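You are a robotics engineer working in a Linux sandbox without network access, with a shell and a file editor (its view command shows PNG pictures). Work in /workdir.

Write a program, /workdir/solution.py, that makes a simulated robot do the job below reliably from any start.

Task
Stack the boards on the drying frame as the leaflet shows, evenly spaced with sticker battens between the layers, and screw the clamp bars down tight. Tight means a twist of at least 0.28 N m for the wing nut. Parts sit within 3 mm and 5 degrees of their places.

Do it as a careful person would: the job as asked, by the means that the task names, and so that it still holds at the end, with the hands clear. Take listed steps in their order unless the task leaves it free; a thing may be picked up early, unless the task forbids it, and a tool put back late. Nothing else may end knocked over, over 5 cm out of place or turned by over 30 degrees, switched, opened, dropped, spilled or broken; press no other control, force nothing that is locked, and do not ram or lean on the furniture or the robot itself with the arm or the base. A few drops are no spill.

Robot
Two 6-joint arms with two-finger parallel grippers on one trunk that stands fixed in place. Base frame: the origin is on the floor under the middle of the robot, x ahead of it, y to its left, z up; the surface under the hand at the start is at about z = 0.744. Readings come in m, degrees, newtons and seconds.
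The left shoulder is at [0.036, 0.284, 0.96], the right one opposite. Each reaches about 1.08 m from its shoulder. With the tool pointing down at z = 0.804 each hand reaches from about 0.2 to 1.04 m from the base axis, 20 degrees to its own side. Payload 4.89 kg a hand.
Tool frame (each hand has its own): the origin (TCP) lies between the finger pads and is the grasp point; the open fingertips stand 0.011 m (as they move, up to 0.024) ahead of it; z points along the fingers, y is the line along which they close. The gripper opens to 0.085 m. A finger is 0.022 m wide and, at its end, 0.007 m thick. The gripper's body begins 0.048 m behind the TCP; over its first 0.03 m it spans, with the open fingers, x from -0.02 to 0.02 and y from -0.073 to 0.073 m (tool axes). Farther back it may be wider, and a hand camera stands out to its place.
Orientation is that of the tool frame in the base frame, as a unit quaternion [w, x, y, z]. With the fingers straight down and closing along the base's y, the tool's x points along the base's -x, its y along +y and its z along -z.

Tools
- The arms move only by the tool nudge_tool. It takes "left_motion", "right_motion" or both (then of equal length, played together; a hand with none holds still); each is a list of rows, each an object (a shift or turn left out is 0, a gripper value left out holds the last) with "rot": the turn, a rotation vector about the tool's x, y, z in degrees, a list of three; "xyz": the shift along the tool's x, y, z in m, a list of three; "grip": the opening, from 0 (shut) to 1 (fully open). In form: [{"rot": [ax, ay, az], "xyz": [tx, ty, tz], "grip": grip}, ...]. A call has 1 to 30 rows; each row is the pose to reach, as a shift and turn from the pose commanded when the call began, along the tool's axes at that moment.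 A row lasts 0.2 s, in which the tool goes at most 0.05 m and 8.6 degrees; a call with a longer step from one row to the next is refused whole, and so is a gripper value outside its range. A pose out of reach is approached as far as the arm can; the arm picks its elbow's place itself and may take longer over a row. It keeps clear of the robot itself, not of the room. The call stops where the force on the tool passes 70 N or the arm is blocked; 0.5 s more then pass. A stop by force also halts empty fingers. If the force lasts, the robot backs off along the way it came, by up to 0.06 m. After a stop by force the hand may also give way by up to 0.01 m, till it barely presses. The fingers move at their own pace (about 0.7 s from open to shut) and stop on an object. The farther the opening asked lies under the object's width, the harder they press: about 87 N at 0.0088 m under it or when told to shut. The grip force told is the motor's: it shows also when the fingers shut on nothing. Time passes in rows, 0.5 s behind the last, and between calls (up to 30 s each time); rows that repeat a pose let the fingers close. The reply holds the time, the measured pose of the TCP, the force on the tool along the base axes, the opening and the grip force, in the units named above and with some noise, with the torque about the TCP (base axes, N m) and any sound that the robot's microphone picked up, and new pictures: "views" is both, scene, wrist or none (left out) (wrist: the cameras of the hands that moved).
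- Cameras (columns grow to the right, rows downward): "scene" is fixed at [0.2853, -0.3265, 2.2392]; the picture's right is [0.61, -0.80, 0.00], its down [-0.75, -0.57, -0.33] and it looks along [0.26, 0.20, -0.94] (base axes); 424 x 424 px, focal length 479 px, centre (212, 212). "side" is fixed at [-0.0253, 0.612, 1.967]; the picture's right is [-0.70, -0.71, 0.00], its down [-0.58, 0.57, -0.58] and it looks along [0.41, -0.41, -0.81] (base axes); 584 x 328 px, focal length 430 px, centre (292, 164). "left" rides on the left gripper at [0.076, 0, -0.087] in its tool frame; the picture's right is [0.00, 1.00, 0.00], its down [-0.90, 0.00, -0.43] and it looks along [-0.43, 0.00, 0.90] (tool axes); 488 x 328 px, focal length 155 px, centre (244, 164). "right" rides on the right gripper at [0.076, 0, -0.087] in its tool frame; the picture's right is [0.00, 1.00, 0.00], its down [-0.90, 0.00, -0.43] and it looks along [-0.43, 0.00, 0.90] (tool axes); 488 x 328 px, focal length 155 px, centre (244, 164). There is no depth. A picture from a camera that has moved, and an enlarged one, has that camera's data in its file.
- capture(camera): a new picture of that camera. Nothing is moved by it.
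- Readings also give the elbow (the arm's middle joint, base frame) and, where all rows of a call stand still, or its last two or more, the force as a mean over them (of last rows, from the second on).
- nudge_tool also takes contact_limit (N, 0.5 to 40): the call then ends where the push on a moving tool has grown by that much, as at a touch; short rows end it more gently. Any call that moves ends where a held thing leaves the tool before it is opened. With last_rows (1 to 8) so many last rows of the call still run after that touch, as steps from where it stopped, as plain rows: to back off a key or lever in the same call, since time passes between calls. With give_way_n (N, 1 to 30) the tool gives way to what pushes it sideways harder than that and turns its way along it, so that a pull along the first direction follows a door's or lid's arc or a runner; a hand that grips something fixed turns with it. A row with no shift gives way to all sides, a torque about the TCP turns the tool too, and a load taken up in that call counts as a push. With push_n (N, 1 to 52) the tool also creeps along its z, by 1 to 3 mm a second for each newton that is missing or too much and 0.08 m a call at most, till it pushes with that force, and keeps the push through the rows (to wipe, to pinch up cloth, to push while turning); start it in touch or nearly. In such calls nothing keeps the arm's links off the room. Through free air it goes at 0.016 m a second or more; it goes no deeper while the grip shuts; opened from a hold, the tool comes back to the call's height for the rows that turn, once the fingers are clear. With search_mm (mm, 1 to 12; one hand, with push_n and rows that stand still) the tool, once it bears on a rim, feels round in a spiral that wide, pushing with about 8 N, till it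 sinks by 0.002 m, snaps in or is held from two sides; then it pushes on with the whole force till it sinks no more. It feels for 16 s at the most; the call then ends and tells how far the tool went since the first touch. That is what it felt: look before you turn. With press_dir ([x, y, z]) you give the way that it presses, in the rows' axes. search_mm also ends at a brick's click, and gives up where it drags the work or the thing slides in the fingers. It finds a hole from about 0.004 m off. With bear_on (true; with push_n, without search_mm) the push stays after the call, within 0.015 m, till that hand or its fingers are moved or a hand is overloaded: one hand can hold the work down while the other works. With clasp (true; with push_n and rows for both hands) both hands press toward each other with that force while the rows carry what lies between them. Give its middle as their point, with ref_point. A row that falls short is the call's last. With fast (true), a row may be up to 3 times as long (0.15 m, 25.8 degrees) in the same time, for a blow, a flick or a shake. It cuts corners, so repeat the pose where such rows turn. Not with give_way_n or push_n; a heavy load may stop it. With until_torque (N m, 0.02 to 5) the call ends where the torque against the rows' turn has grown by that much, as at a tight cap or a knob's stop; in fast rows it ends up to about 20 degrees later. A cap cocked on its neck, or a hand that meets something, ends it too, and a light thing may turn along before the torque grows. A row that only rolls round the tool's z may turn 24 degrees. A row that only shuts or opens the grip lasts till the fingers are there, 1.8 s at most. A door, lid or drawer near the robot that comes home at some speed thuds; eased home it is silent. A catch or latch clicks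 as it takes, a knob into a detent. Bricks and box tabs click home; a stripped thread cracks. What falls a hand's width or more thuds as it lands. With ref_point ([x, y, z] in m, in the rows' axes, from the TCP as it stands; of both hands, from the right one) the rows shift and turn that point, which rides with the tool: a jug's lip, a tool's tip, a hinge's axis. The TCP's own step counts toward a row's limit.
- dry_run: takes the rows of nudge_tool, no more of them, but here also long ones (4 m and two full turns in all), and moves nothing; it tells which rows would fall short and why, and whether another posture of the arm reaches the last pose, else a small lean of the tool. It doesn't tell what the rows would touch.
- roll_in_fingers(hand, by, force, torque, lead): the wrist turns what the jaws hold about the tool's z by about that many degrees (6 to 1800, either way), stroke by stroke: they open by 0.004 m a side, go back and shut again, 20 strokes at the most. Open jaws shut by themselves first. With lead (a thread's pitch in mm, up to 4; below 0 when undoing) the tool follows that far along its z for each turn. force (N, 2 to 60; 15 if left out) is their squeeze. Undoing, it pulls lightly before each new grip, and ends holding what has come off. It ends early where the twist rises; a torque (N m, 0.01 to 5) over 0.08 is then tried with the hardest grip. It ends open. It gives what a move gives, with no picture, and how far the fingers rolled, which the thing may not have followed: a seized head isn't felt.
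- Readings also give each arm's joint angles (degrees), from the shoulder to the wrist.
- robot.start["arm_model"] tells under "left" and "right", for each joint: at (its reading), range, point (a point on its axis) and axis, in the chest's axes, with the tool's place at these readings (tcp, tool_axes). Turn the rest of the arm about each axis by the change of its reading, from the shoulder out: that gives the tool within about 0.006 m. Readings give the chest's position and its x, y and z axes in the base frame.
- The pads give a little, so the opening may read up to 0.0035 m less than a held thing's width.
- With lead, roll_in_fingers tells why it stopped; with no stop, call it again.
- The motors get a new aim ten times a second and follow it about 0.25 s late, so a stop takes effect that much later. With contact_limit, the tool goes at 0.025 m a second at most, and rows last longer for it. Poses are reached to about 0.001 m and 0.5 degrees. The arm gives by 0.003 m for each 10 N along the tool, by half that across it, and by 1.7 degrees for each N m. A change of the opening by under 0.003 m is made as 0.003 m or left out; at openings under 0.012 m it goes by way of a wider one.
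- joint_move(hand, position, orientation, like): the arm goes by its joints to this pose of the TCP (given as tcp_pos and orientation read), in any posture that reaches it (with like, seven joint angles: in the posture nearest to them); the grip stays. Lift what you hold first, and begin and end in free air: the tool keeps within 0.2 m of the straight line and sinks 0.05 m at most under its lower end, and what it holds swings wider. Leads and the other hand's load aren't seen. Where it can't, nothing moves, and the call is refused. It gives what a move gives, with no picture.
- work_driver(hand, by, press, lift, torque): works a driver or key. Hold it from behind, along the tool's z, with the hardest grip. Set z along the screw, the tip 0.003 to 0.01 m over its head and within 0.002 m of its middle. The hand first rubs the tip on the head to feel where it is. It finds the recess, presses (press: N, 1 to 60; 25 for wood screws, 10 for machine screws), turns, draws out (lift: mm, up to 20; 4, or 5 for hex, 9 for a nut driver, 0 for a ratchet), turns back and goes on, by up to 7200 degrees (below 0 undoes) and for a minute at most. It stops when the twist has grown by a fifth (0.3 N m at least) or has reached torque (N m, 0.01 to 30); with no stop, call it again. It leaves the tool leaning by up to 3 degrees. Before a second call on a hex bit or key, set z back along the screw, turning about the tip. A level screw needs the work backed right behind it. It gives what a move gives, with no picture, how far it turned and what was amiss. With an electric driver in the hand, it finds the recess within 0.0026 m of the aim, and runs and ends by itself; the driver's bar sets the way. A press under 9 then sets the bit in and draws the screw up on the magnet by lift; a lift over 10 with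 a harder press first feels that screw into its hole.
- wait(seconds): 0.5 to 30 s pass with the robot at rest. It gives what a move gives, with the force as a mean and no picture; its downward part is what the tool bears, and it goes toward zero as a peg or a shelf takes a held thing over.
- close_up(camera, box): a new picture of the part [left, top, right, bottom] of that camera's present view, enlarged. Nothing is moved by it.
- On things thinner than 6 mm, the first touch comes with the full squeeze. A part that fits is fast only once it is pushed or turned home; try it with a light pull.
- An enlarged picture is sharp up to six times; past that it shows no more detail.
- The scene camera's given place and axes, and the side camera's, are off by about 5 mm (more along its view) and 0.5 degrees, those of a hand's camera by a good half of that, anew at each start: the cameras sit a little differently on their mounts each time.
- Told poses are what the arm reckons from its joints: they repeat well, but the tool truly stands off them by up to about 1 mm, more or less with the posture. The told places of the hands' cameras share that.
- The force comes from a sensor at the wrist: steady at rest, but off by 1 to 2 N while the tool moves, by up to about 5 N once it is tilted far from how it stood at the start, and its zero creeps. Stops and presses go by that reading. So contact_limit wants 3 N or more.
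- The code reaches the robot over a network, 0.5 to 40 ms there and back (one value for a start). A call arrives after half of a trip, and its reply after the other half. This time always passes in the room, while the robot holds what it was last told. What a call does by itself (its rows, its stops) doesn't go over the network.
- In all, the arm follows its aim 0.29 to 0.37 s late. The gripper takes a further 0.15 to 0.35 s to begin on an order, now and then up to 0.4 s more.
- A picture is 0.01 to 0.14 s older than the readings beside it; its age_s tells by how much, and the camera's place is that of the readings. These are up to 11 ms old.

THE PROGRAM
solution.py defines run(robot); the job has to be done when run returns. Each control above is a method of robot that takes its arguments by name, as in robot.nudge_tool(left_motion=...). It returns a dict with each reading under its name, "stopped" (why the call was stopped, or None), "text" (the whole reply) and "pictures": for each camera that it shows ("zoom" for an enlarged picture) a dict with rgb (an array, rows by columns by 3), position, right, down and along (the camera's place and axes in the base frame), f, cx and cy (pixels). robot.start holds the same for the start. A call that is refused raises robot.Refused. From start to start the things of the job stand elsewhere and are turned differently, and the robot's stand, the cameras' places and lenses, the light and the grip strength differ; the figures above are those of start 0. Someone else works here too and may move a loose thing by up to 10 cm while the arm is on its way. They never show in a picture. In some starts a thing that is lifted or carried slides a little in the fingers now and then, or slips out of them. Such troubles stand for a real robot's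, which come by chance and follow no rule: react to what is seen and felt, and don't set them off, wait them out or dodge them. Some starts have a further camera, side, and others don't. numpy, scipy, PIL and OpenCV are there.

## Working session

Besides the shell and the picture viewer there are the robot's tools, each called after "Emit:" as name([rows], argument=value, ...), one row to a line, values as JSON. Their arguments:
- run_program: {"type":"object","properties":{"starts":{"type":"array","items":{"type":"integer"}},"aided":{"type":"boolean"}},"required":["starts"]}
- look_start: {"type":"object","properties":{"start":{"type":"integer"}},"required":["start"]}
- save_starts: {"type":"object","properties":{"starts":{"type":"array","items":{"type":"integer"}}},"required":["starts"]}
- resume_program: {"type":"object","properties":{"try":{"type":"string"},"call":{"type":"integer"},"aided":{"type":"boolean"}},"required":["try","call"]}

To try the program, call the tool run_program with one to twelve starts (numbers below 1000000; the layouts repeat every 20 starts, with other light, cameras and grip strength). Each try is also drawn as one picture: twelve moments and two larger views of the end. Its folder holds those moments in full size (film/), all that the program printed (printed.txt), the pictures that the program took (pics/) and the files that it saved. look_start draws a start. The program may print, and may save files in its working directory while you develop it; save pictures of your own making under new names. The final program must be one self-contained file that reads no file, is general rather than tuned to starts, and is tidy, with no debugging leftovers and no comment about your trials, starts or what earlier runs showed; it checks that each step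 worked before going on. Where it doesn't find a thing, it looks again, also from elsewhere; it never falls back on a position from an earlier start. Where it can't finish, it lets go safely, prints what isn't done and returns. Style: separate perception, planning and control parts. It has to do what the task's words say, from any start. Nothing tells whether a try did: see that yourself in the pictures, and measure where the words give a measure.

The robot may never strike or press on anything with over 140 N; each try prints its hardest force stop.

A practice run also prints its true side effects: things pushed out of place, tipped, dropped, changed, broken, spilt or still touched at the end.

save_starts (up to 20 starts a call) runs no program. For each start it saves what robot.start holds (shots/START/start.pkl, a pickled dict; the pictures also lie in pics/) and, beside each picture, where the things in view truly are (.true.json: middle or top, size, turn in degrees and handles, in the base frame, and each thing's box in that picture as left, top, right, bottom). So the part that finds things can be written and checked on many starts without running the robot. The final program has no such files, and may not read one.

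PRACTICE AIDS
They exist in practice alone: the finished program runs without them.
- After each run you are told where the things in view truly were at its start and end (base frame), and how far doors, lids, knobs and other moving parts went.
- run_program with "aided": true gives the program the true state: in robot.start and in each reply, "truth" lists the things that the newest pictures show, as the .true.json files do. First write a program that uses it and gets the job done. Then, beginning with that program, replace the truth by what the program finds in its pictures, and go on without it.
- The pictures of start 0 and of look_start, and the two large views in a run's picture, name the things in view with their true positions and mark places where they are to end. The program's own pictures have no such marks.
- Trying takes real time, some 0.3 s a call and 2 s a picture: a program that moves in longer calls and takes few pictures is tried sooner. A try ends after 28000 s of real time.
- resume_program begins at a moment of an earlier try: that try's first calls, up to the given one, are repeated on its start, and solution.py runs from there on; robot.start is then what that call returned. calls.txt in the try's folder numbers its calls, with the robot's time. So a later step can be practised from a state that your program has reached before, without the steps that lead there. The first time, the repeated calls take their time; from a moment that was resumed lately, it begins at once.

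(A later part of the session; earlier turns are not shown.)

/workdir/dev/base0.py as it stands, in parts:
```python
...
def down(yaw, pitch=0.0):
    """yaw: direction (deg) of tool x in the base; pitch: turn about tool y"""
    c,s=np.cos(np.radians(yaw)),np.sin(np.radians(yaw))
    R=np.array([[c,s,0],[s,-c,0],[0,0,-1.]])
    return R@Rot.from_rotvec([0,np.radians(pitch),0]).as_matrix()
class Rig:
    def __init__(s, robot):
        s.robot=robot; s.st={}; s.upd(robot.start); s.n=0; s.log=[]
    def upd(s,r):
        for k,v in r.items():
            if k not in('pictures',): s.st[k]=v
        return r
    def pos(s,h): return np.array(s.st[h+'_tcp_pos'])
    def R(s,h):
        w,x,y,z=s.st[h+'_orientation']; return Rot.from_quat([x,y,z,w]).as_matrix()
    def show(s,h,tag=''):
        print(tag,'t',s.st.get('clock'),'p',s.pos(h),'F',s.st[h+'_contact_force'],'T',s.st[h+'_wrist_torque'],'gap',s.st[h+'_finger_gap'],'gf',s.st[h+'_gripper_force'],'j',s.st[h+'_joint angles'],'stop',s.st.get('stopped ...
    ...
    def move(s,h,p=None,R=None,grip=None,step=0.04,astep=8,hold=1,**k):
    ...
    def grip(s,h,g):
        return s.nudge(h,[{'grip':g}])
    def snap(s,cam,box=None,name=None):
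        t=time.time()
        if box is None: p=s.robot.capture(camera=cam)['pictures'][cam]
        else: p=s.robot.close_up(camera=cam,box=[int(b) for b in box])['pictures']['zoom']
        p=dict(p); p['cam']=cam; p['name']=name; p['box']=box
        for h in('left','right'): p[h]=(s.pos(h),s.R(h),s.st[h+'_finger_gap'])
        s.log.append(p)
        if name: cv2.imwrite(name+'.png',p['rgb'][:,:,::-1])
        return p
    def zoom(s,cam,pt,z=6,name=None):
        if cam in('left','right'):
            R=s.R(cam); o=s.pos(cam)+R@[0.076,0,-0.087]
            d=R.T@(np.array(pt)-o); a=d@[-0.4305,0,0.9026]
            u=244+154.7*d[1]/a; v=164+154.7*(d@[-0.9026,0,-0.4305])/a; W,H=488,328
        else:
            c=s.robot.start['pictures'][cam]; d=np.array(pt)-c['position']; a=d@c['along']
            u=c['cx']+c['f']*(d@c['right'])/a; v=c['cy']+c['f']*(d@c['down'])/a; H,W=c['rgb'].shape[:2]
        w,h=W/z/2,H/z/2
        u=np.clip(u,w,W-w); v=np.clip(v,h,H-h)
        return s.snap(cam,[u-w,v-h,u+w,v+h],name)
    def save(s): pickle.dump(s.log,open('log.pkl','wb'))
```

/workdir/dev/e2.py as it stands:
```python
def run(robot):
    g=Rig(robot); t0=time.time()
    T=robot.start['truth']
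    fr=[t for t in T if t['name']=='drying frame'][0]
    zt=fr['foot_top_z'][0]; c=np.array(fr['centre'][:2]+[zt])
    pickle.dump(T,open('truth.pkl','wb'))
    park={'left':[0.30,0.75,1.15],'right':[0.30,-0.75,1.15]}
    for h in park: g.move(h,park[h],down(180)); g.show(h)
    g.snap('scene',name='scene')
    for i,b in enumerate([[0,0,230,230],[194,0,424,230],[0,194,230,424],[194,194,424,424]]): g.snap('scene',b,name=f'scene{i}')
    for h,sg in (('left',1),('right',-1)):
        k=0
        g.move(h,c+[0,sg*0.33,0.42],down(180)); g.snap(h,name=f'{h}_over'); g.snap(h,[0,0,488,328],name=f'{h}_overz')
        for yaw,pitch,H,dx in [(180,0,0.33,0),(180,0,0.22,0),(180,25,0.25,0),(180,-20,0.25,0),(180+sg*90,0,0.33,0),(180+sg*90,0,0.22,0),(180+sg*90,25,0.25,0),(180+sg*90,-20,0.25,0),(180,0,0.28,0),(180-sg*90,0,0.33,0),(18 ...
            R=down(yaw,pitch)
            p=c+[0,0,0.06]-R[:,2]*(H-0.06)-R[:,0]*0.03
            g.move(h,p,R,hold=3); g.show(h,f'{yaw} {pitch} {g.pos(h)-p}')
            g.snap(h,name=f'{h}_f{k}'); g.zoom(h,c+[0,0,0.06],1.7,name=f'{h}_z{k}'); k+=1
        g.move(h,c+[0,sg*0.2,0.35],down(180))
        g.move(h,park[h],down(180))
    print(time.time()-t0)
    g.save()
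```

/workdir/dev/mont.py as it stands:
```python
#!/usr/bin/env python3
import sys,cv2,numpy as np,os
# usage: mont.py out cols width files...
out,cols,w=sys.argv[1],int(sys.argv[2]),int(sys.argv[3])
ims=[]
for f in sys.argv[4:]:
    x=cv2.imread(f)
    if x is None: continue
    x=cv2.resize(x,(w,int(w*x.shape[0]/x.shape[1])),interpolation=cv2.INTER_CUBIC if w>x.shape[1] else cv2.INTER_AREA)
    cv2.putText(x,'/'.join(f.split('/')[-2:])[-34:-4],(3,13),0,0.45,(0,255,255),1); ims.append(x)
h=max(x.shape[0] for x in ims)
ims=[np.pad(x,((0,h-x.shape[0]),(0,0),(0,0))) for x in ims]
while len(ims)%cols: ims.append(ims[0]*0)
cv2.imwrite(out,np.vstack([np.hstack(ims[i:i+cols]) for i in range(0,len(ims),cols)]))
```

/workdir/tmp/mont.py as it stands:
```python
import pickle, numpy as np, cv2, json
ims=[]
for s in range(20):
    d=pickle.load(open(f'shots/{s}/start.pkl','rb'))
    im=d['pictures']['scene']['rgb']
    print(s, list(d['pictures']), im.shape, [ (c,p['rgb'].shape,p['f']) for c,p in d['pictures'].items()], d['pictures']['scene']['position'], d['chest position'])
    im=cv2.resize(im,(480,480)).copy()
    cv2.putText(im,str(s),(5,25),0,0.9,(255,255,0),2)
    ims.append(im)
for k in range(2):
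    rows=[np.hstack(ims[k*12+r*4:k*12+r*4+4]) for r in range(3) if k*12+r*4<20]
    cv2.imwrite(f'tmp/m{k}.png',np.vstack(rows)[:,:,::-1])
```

View /workdir/tmp/a.png

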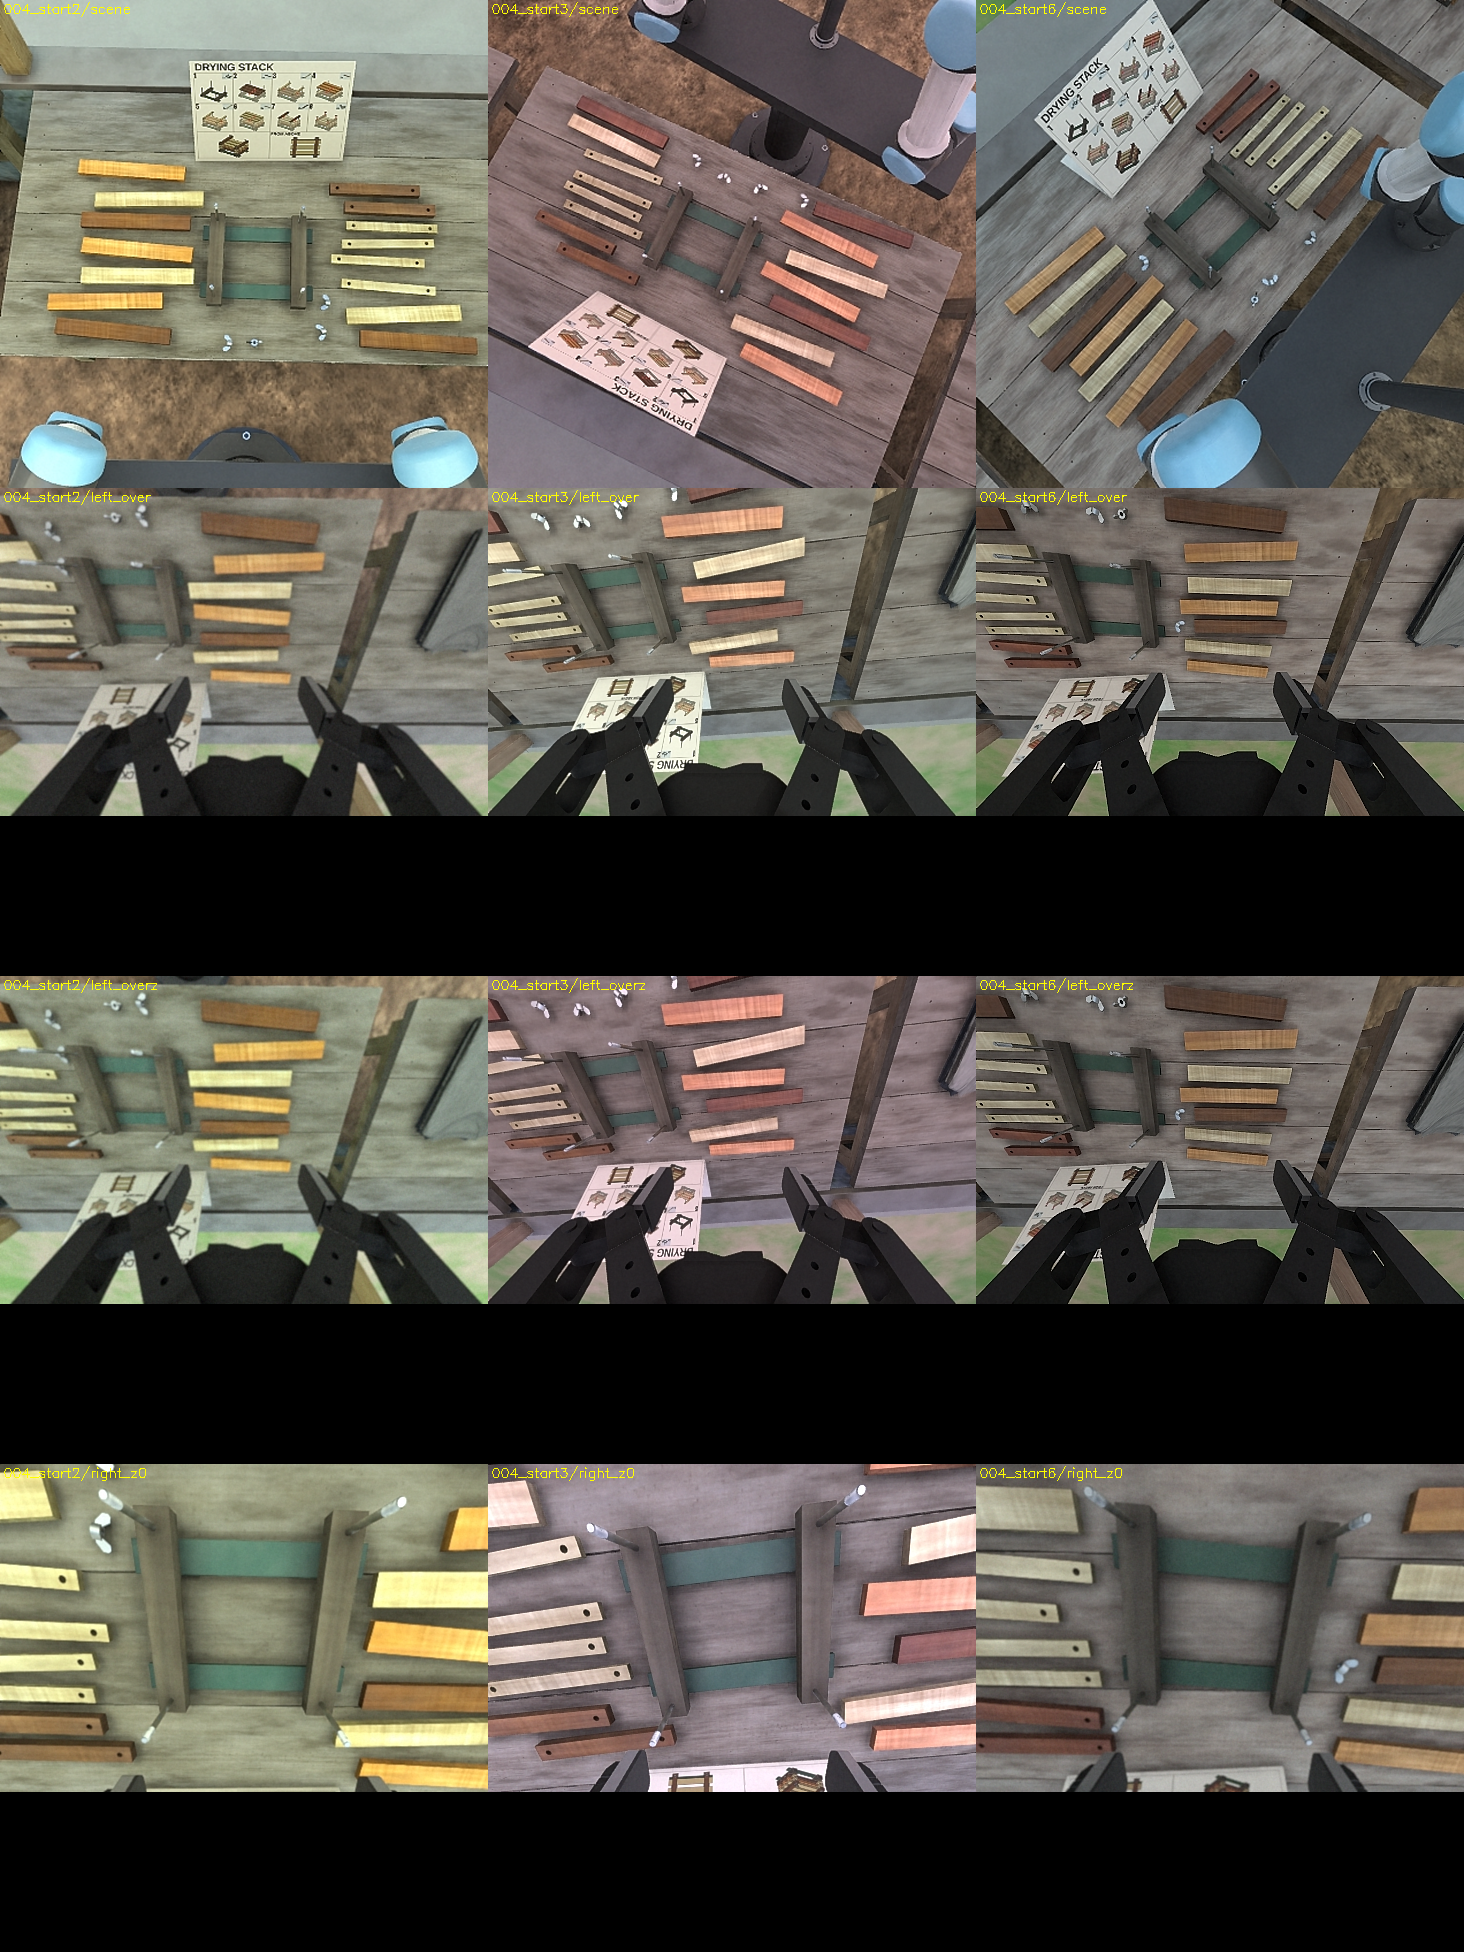

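```bash
mkdir -p /workdir/src; cd /workdir/src; cat > a_head.py <<'E'
"""Build the drying stack: boards, sticker battens, clamp bars and wing nuts.

The file has five parts: geometry and models, perception, planning, control, and the job itself.
Lengths are in metres and angles in degrees; a pose is a 4 x 4 matrix.
"""
import itertools
from dataclasses import dataclass, field

import cv2
import numpy as np
from scipy import ndimage
from scipy.spatial import ConvexHull
from scipy.spatial.transform import Rotation

E
cat > b_geom.py <<'E'

# ======================================================================================
# Geometry
# ======================================================================================

UP = np.array([0.0, 0.0, 1.0])


def make_pose(position=(0, 0, 0), axes=None):
    pose = np.eye(4)
    pose[:3, 3] = position
    if axes is not None:
        pose[:3, :3] = axes
    return pose


def shift(x=0.0, y=0.0, z=0.0):
    return make_pose((x, y, z))


def turn(x=0.0, y=0.0, z=0.0):
    """The pose that turns by a rotation vector."""
    return make_pose(axes=cv2.Rodrigues(np.radians([x, y, z]))[0])


def step_pose(step):
    """The pose for three shifts and three turns."""
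    return shift(*step[:3]) @ turn(*step[3:])


def inverse(pose):
    return make_pose(-pose[:3, :3].T @ pose[:3, 3], pose[:3, :3].T)


def apply(pose, points):
    return np.asarray(points) @ pose[:3, :3].T + pose[:3, 3]


def rotation_vector(pose):
    return np.degrees(Rotation.from_matrix(pose[:3, :3]).as_rotvec())


def heading(vector):
    return np.degrees(np.arctan2(vector[1], vector[0]))


def wrap(angle, period=360.0):
    return (angle + period / 2) % period - period / 2


def unit(vector):
    return vector / np.maximum(np.linalg.norm(vector, axis=-1, keepdims=True), 1e-12)


def angle_between(a, b):
    return np.degrees(np.arccos(np.clip(unit(a) @ unit(b), -1, 1)))


def flat_distance(a, b):
    """The distance of two poses, seen from above."""
    return np.linalg.norm(a[:2, 3] - b[:2, 3])


def circle(radius, centre=(0, 0), count=24):
    angles = np.arange(count) * 2 * np.pi / count
    return np.c_[np.cos(angles), np.sin(angles)] * radius + centre


class Prism:
    """A convex outline (anticlockwise), drawn out along z and then posed."""

    def __init__(self, outline, bottom, top, pose=np.eye(4), round_wall=False):
        outline = np.asarray(outline, float)
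        count = len(outline)
        low = apply(pose, np.c_[outline, np.full(count, bottom)])
        high = apply(pose, np.c_[outline, np.full(count, top)])
        axis = pose[:3, 2]
        walls = unit(np.cross(np.roll(low, -1, 0) - low, axis))
        self.corners = np.vstack([low, high])
        self.normals = np.vstack([walls, -axis, axis])
        self.offsets = np.r_[(walls * low).sum(1), -axis @ low[0], axis @ high[0]]
        self.edges = []  # start, end, the normals of both faces, seen only as an outline
        for i in range(count):
            after = (i + 1) % count
            self.edges += [(low[i], low[after], walls[i], -axis, False),
                           (high[i], high[after], walls[i], axis, False),
                           (low[i], high[i], walls[i - 1], walls[i], round_wall)]

    def clearance(self, points):
        """A lower bound for each point's distance; negative inside."""
        return (points @ self.normals.T - self.offsets).max(1)

    def hides(self, points, eye, margin):
        """Which points have the prism, grown by the margin, between them and the eye."""
        outside = points @ self.normals.T - self.offsets - margin
        slope = (eye - points) @ self.normals.T
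        slope = np.where(np.abs(slope) < 1e-12, 1e-12, slope)
        crossing = -outside / slope
        enter = np.where(slope < 0, crossing, 0).max(1)
        leave = np.where(slope > 0, crossing, 1).min(1)
        return enter < leave


def block(x, y, z, pose=np.eye(4)):
    """A box, from its three (low, high) spans."""
    return Prism([(x[0], y[0]), (x[1], y[0]), (x[1], y[1]), (x[0], y[1])], *z, pose)


def cylinder(radius, z, centre=(0, 0), pose=np.eye(4), count=24):
    return Prism(circle(radius, centre, count), *z, pose, round_wall=True)


def span(size, middle=0.0):
    return middle - size / 2, middle + size / 2


def hole_rim(radius, centre, z, normal):
    """The edges of a round hole in a level face."""
    ring = np.c_[circle(radius, centre), np.full(24, z)]
    return [(a, b, normal, normal, False) for a, b in zip(ring, np.roll(ring, -1, 0))]


class Shape:
    """A rigid thing made of prisms, with points spread along its edges."""

    def __init__(self, prisms, rims=(), spacing=0.005):
        self.prisms = prisms
        self.corners = np.vstack([prism.corners for prism in prisms])
        rows = []
        for start, end, face_a, face_b, outline in itertools.chain(rims, *(p.edges for p in prisms)):
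            length = np.linalg.norm(end - start)
            count = int(max(1, length / spacing, min(16, 2.5 * length / spacing)))
            for share in (np.arange(count) + 0.5) / count:
                rows.append(np.r_[start + share * (end - start), (end - start) / length, face_a, face_b, outline])
        rows = np.array(rows)
        self.points, self.tangents, self.face_a, self.face_b = np.split(rows[:, :12], 4, axis=1)
        self.outline_only = rows[:, 12] > 0

    def clearance(self, points):
        return np.min([prism.clearance(points) for prism in self.prisms], axis=0)

    def hides(self, points, eye, margin):
        return np.any([prism.hides(points, eye, margin) for prism in self.prisms], axis=0)

    def edges_seen_from(self, eye):
        """The indices of the edge points that show from a place in the shape's own frame."""
        facing_a = ((eye - self.points) * self.face_a).sum(1) > 0
        facing_b = ((eye - self.points) * self.face_b).sum(1) > 0
        index = np.flatnonzero(np.where(self.outline_only, facing_a ^ facing_b, facing_a | facing_b))
        return index[~self.hides(self.points[index], eye, -1e-4)]

E
cd /workdir/dev; cat > meas.py <<'E'
# offline shape measurement
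exec(open('/workdir/src/a_head.py').read()+open('/workdir/src/b_geom.py').read())
import pickle
np.set_printoptions(precision=4, suppress=True, linewidth=200)
def tipz(g): return 0.011+np.sqrt(0.0572**2-(g/2-0.005)**2)-0.0432
YZ=make_pose(axes=[[0,0,1],[1,0,0],[0,1,0]])
def gripper(g):
    t=tipz(g); P=[]
    for s in (0,180):
        P.append(block(span(0.022),(g/2,g/2+0.008),(t-0.038,t),turn(z=s)))
        P.append(Prism([(g/2,t-0.04),(g/2+0.025,t-0.04),(g/2+0.012,t-0.01),(g/2,t-0.01)],-0.008,0.008,turn(z=s)@YZ))
        P.append(Prism([(0.005,-0.08),(0.065,-0.08),(g/2+0.022,t-0.04),(g/2,t-0.04)],-0.02,0.02,turn(z=s)@YZ))
    P.append(block(span(0.04),span(0.08),(-0.09,-0.065)))
    return Shape(P)
class V:
    def __init__(s,p):
        s.p=p; s.rgb=p['rgb']; s.img=cv2.GaussianBlur(p['rgb'].astype(np.float32),(0,0),0.8)
        U,_,Vt=np.linalg.svd(np.c_[p['right'],p['down'],p['along']])
        s.T=make_pose(p['position'],U@Vt); s.f=p['f']; s.c=np.array([p['cx'],p['cy']])-0.5
    def proj(s,P): return P[:,:2]/P[:,2:]*s.f+s.c
MOUNT=make_pose([0.076,0,-0.087],np.c_[[0,1,0],[-0.9026,0,-0.4305],[-0.4305,0,0.9026]])
def load(run):
    import json,glob
    L=pickle.load(open(f'/workdir/runs/{run}/log.pkl','rb'))
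    for p in L:
        if isinstance(p['right'],tuple):
            p['hands']={'left':p['left'],'right':p['right']}; p['right']=np.cross(p['down'],p['along'])
    return L
def match(v,shape,C,r,gap=None):
    idx=shape.edges_seen_from(inverse(C)[:3,3])
    P=apply(C,shape.points[idx]); ok=P[:,2]>0.02
    if gap is not None: ok&=~GR(gap).hides(apply(MOUNT,P),MOUNT[:3,3],0.005)
    idx,P=idx[ok],P[ok]
    uv=v.proj(P); t=unit(v.proj(P+1e-4*shape.tangents[idx]@C[:3,:3].T)-uv); n=np.c_[-t[:,1],t[:,0]]
    H,W=v.img.shape[:2]; ok=(uv[:,0]>4)&(uv[:,0]<W-5)&(uv[:,1]>4)&(uv[:,1]<H-5)
    idx,uv,t,n=idx[ok],uv[ok],t[ok],n[ok]
    if len(idx)==0: return idx,uv,n,np.zeros(0)
    s=np.arange(-r-2,r+2.01,0.5)
    prof=0
    for k in(-1.5,0,1.5):
        q=(uv[:,None]+s[None,:,None]*n[:,None]+k*t[:,None]).astype(np.float32)
        prof=prof+cv2.remap(v.img,q[...,0],q[...,1],cv2.INTER_CUBIC,borderMode=cv2.BORDER_REPLICATE)/3
    g=np.linalg.norm(prof[:,4:]-prof[:,:-4],axis=2)/2; s=s[2:-2]
    pk=(g[:,1:-1]>=g[:,:-2])&(g[:,1:-1]>g[:,2:])
    sc=np.where(pk,np.sqrt(g[:,1:-1])*np.exp(-0.5*(s[1:-1]/(0.7*r))**2),0)
    j=sc.argmax(1)+1; i=np.arange(len(j)); a,b,c=g[i,j-1],g[i,j],g[i,j+1]
    off=s[j]+0.5*0.5*(a-c)/np.minimum(a-2*b+c,-1e-6)
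    w=np.clip((b-2)/8,0,1)*(sc.max(1)>0)
    off=np.where(w>0,off,0)
    return idx,uv+off[:,None]*n,n,w
import functools
GR=functools.lru_cache(None)(gripper)
def solve(views,model,x0,sig,radii,verbose=True):
    """model(x)->(shape, [C per view])"""
    x=np.array(x0,float); sig=np.array(sig,float); free=np.flatnonzero(sig>0)
    for r in radii:
        sh,Cs=model(x)
        M=[match(v,sh,C,r,v.p['hands'][v.p['cam']][2] if v.p['cam'] in('left','right') else None) for v,C in zip(views,Cs)]
        def res(x):
            s2,Cs=model(x)
            assert len(s2.points)==len(sh.points)
            return np.concatenate([((v.proj(apply(C,s2.points[m[0]]))-m[1])*m[2]).sum(1) for v,C,m in zip(views,Cs,M)])
        w0=np.concatenate([m[3] for m in M]); e=res(x)
        J=np.array([(res(x+1e-5*sig[k]*np.eye(len(x))[k])-e)/1e-5 for k in free]).T
        d=np.zeros(len(free)); pr=((x-x0)[free]/sig[free])
        for it in range(8):
            ee=e+J@d; w=w0/(1+(ee/max(0.4,r/5))**2)
            d=-np.linalg.solve(J.T@(J*w[:,None])+np.eye(len(free)),J.T@(w*e)+pr)
        x[free]+=d*sig[free]
    if verbose:
        k=0;o=[]
        for m in M:
            n=len(m[0]); o.append(np.median(np.abs(ee[k:k+n])[m[3]>0.5]) if n else 0); k+=n
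        print('med res',np.round(o,2))
    return x
def draw(v,shape,C,k=2):
    im=cv2.resize(v.rgb,None,fx=k,fy=k,interpolation=cv2.INTER_CUBIC)[:,:,::-1].copy()
    idx=shape.edges_seen_from(inverse(C)[:3,3]); P=apply(C,shape.points[idx]); P=P[P[:,2]>0.02]
    for u in (v.proj(P)+0.5)*k-0.5:
        if abs(u).max()<5000: cv2.circle(im,(int(u[0]*16),int(u[1]*16)),8,(0,0,255),-1,cv2.LINE_AA,4)
    return im
E
cat > m1.py <<'E'
from meas import *
import sys
@functools.lru_cache(64)
def frame(sy,sw,st,bx,bw,bt,rx,ry,rt,rr,sl,bl):
    P=[]
    for s in(-1,1):
        P.append(block(span(sl),span(sw,s*sy),(0,st)))
        P.append(block(span(bw,s*bx),span(bl),(st,bt)))
        for t in(-1,1): P.append(cylinder(rr,(bt,rt),(s*rx,t*ry),count=16))
    return Shape(P)
for run in ['004_start2','004_start3','004_start6']:
  L=load(run); fr=pickle.load(open(f'/workdir/runs/{run}/truth.pkl','rb'))[0]
  for h in('left','right'):
    views=[V(p) for p in L if p['name'].startswith(h+'_z')]
    def model(x):
        F=shift(*x[:3])@turn(z=x[3])
        return frame(*x[10:]),[inverse(v.T@step_pose(x[4:10]))@F for v in views]
    x0=np.r_[fr['centre'][:2],fr['foot_top_z'][0],fr['yaw'],np.zeros(6),0.0771,0.0401,0.0081,0.1151,0.0401,0.0382,0.1151,0.1051,0.1597,0.004,0.3001,0.2501]
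    sig=np.r_[.005,.005,.005,1,[.003]*3,[.3]*3,[0.003]*9,0.0005,0,0]
    x=solve(views,model,x0,sig,[10,8,6,4,3,2,2])
    print(run,h,'frame err',(x[:3]-x0[:3])*1000,x[3],'mount',x[4:7]*1000,x[7:10],'\n dims',np.round(x[10:]*1000,2))
    sh,Cs=model(x)
    if run=='004_start3' and h=='right':
        cv2.imwrite('/workdir/tmp/a.png',np.vstack([np.hstack([draw(views[i],sh,Cs[i]) for i in ii]) for ii in((0,2),(5,7))]))
E
time python3 m1.py
```

```text
med res [0.26 0.28 0.28 0.29 0.24 0.26 0.23 0.3  0.2  0.24 0.19]
004_start2 left frame err [0.0759 0.7411 9.0897] -90.79442496491072 mount [-0.2822  1.1042 -2.0309] [-0.007   0.1483 -0.1829] 
 dims [ 80.23  38.94   0.79 110.27  39.76  36.77 110.11 104.88 151.49   3.32 300.1  250.1 ]
med res [0.21 0.22 0.2  0.26 0.24 0.14 0.21 0.18 0.2  0.23 0.25]
004_start2 right frame err [-0.341   0.7669  8.328 ] -91.07683518485887 mount [-1.5746 -5.3494 12.3603] [-0.2193 -0.2838 -0.2095] 
 dims [ 80.22  39.02   0.72 110.26  39.66  36.97 110.24 105.07 149.88   3.63 300.1  250.1 ]
med res [0.2  0.28 0.21 0.2  0.22 0.15 0.18 0.2  0.16 0.26 0.15]
004_start3 left frame err [0.5835 0.3749 8.7876] -83.26472588014923 mount [ 3.3136 -0.859   0.3052] [-0.0345  0.0319 -0.1596] 
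 dims [ 80.21  38.96   0.62 110.21  39.64  36.71 110.18 105.11 149.75   3.61 300.1  250.1 ]
med res [0.18 0.18 0.19 0.2  0.3  0.16 0.23 0.16 0.16 0.26 0.2 ]
004_start3 right frame err [0.6632 0.2683 8.6277] -83.42265932145065 mount [-2.0953  2.7718 -4.4169] [ 0.1174  0.0032 -0.1368] 
 dims [ 80.22  38.86   0.91 110.14  39.57  37.21 110.13 105.07 149.98   3.64 300.1  250.1 ]
med res [0.2  0.22 0.23 0.31 0.17 0.17 0.26 0.23 0.18 0.21 0.16]
004_start6 left frame err [ 0.2795 -0.0094  6.2485] -94.73926642690111 mount [1.9925 3.7493 0.7238] [-0.261  -0.354   0.5166] 
 dims [ 79.37  42.37   2.74 110.16  39.66  39.37 110.08 105.   152.51   3.63 300.1  250.1 ]
med res [0.24 0.24 0.25 0.36 0.34 0.2  0.28 0.24 0.24 0.25 0.21]
004_start6 right frame err [ 0.1089 -0.4526  6.9698] -94.55359141713785 mount [ 2.2017  2.0461 -0.9342] [-0.0452 -0.2819 -0.0028] 
 dims [ 78.96  42.35   2.72 110.29  39.77  38.64 110.15 104.96 153.41   3.34 300.1  250.1 ]
real	0m14.588s
user	0m19.046s
sys	0m0.107s
```

View /workdir/tmp/a.png

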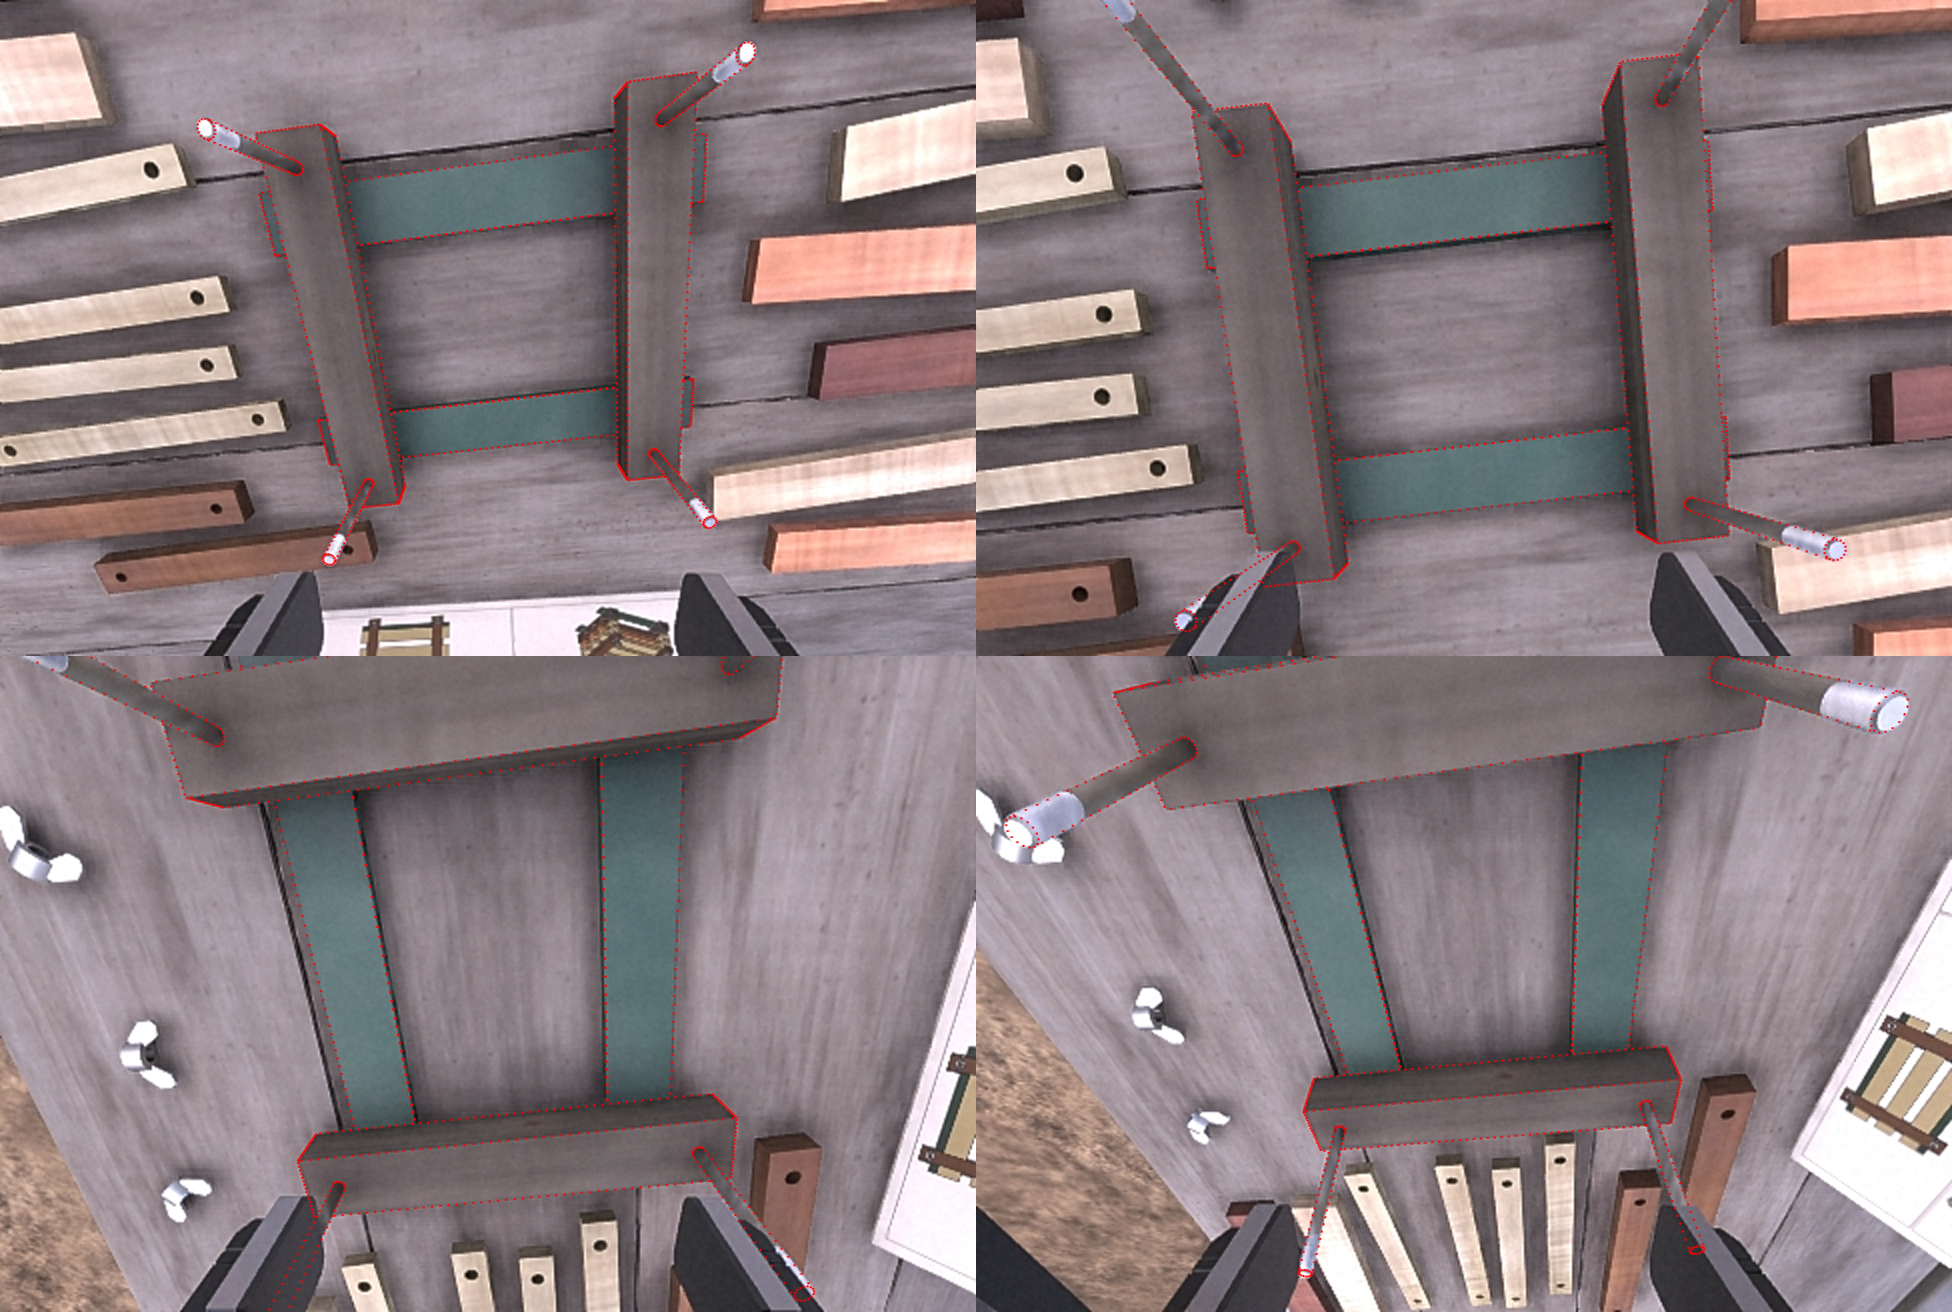

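```bash
cd /workdir/dev; cat > m2.py <<'E'
from meas import *
L={p['name']:p for p in load('003_start2')}
v=V(L['a1']); T=v.T@step_pose([-0.00157,-0.00535,0.01236,-0.219,-0.284,-0.21])
for u,w in [(1138-732,241),(1258-732,237),(853-732,284),(880-732,362)]:
    d=T[:3,:3]@np.r_[(np.array([u,w])/1.5-v.c)/v.f,1]; print(T[:3,3]+d*(0.7395+0.012-T[2,3])/d[2])
E
python3 m2.py
python3 - <<'E'
s=open('/workdir/dev/base0.py').read()
s=s.replace("for h in('left','right'): p[h]=(s.pos(h),s.R(h),s.st[h+'_finger_gap'])","p['hands']={h:(s.pos(h),s.R(h),s.st[h+'_finger_gap']) for h in('left','right')}")
s=s.replace("class Rig:","import builtins\n_F=open('out.txt','w')\ndef print(*a): builtins.print(*a,file=_F,flush=True)\nclass Rig:")
s=s.replace("R@[0.076,0,-0.087]","R@s.cam[cam]").replace("s.n=0;","s.n=0; s.cam={'left':[0.076,0,-0.087],'right':[0.076,0,-0.087]};")
open('/workdir/dev/base0.py','w').write(s)
E
```

```text
[ 0.4513 -0.0185  0.7515]
[0.4485 0.0499 0.7515]
[ 0.4822 -0.198   0.7515]
[ 0.5552 -0.2101  0.7515]
```

```bash
cd /workdir/dev; cat > e3.py <<'E'
def run(robot):
    g=Rig(robot); h='right'; zt=0.7395
    g.cam[h]=np.array([0.076,0,-0.087])+np.c_[[0,1,0],[-0.9026,0,-0.4305],[-0.4305,0,0.9026]]@[-0.00157,-0.00535,0.01236]
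    g.move('left',[0.30,0.75,1.15],down(180))
    def view(name,pt,yaw,pitch,back,dx,z):
        R=down(yaw,pitch); g.move(h,np.array(pt)-R[:,2]*back-R[:,0]*dx,R,hold=2); g.zoom(h,pt,z,name)
    A=[0.4513,-0.0185,zt+0.011]; B=[0.4485,0.0499,zt+0.008]; C=[0.4822,-0.198,zt+.008]; D=[0.5552,-0.2101,zt+.008]
    g.move(h,[0.45,-0.02,1.0],down(180))
    for k,(yaw,pitch,dx) in enumerate([(180,0,0.06),(180,0,0),(180,-25,0),(180,-35,-0.01),(135,0,0),(90,0,0),(90,-30,0),(90,0,0.06),(180,0,0.03),(240,0,0),(270,-20,0)]):
        view(f'A{k}',A,yaw,pitch,0.045,dx,3.5)
        g.zoom(h,B,3,f'B{k}')
    g.move(h,[0.45,-0.02,1.0],down(180))
    for k,gr in enumerate([1,0.75,0.5,0.25,0.1,0]):
        g.grip(h,gr); g.show(h); g.snap(h,[0,0,488,328],f'G{k}'); g.snap(h,[150,160,338,286],f'H{k}')
    g.grip(h,1)
    rod=[0.667-0.105-0.002,-0.024-0.11+0.002,zt+0.155]
    for k,(yaw,pitch,dx) in enumerate([(180,0,0.06),(180,0,0),(180,-35,0),(90,0,0),(90,-30,0)]):
        view(f'R{k}',rod,yaw,pitch,0.035,dx,6)
    g.zoom(h,C,6,'C0'); g.zoom(h,D,6,'D0')
    g.move(h,[0.55,-0.25,1.0],down(90))
    for k,(yaw,pitch,dx) in enumerate([(90,0,0.06),(90,0,0),(180,0,0.05)]):
        view(f'S{k}',[0.675,-0.35,zt+0.014],yaw,pitch,0.15,dx,1.5); g.zoom(h,[0.675+0.004,-0.35+0.105,zt+0.014],6,f'SH{k}')
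    g.zoom(h,C,6,'C1'); g.zoom(h,D,6,'D1')
    for k,(yaw,pitch,dx) in enumerate([(90,0,0.06),(90,0,0),(180,0,0.05)]):
        view(f'T{k}',[0.824,-0.39,zt+0.022],yaw,pitch,0.15,dx,1.5); g.zoom(h,[0.824+0.004,-0.39+0.105,zt+0.022],6,f'TH{k}')
    g.move(h,[0.78,-0.13,1.05],down(180,-25)); g.show(h)
    g.snap(h,[0,0,488,328],'L0')
    g.zoom(h,[1.02,-0.14,0.79],4,'L1')
    g.snap('scene',[215,95,286,166],'L2')
    g.snap('scene',[230,50,301,121],'L3')
    g.save()
E
cat base0.py e3.py > ../solution.py
```

```text
(no output)
```

Emit:
run_program(starts=[2])

```text
start 2: the program ran to its end; ended at 72 s after 93 calls; force stops 0; side effects: none; picture: runs/005_start2/film.png
truly, at the start (base frame, m): drying frame middle [0.667, -0.024, 0.819], turned -91.0 degrees; dark board middle [0.476, 0.349, 0.749], turned -95.0 degrees; dark board middle [0.779, 0.31, 0.749], turned -91.0 degrees; dark board middle [0.458, -0.443, 0.749], turned -93.0 degrees; sticker batten middle [0.603, -0.374, 0.747], turned 86.0 degrees; sticker batten middle [0.675, -0.35, 0.747], turned -92.0 degrees; orange board middle [0.554, 0.375, 0.749], turned 92.0 degrees; orange board middle [0.696, 0.301, 0.749], turned -95.0 degrees; orange board middle [0.931, 0.332, 0.749], turned -93.0 degrees; sticker batten middle [0.724, -0.38, 0.747], turned -89.0 degrees; sticker batten middle [0.772, -0.393, 0.747], turned -92.0 degrees; pale board middle [0.624, 0.295, 0.749], turned -90.0 degrees; pale board middle [0.843, 0.277, 0.749], turned -89.0 degrees; pale board middle [0.53, -0.409, 0.749], turned -87.0 degrees; clamp bar middle [0.824, -0.39, 0.751], turned -92.0 degrees; clamp bar middle [0.881, -0.351, 0.751], turned -91.0 degrees
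truly, at the end (base frame, m): drying frame middle [0.667, -0.024, 0.819], turned -91.0 degrees; dark board middle [0.476, 0.349, 0.749], turned -95.0 degrees; dark board middle [0.779, 0.31, 0.749], turned -91.0 degrees; dark board middle [0.458, -0.443, 0.749], turned -93.0 degrees; sticker batten middle [0.603, -0.374, 0.747], turned 86.0 degrees; sticker batten middle [0.675, -0.35, 0.747], turned -92.0 degrees; orange board middle [0.554, 0.375, 0.749], turned 92.0 degrees; orange board middle [0.696, 0.301, 0.749], turned -95.0 degrees; orange board middle [0.931, 0.332, 0.749], turned -93.0 degrees; sticker batten middle [0.724, -0.38, 0.747], turned -89.0 degrees; sticker batten middle [0.772, -0.393, 0.747], turned -92.0 degrees; pale board middle [0.624, 0.295, 0.749], turned -90.0 degrees; pale board middle [0.843, 0.277, 0.749], turned -89.0 degrees; pale board middle [0.53, -0.409, 0.749], turned -87.0 degrees; clamp bar middle [0.824, -0.39, 0.751], turned -92.0 degrees; clamp bar middle [0.881, -0.351, 0.751], turned -91.0 degrees
```

```bash
cd /workdir; dev/mont.py tmp/a.png 4 488 runs/005_start2/{A0,A2,A3,A6,B0,B1,B5,B10,R0,R1,R2,SH0,TH0,L0,L1,H3}.png
```

```text
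(no output)
```

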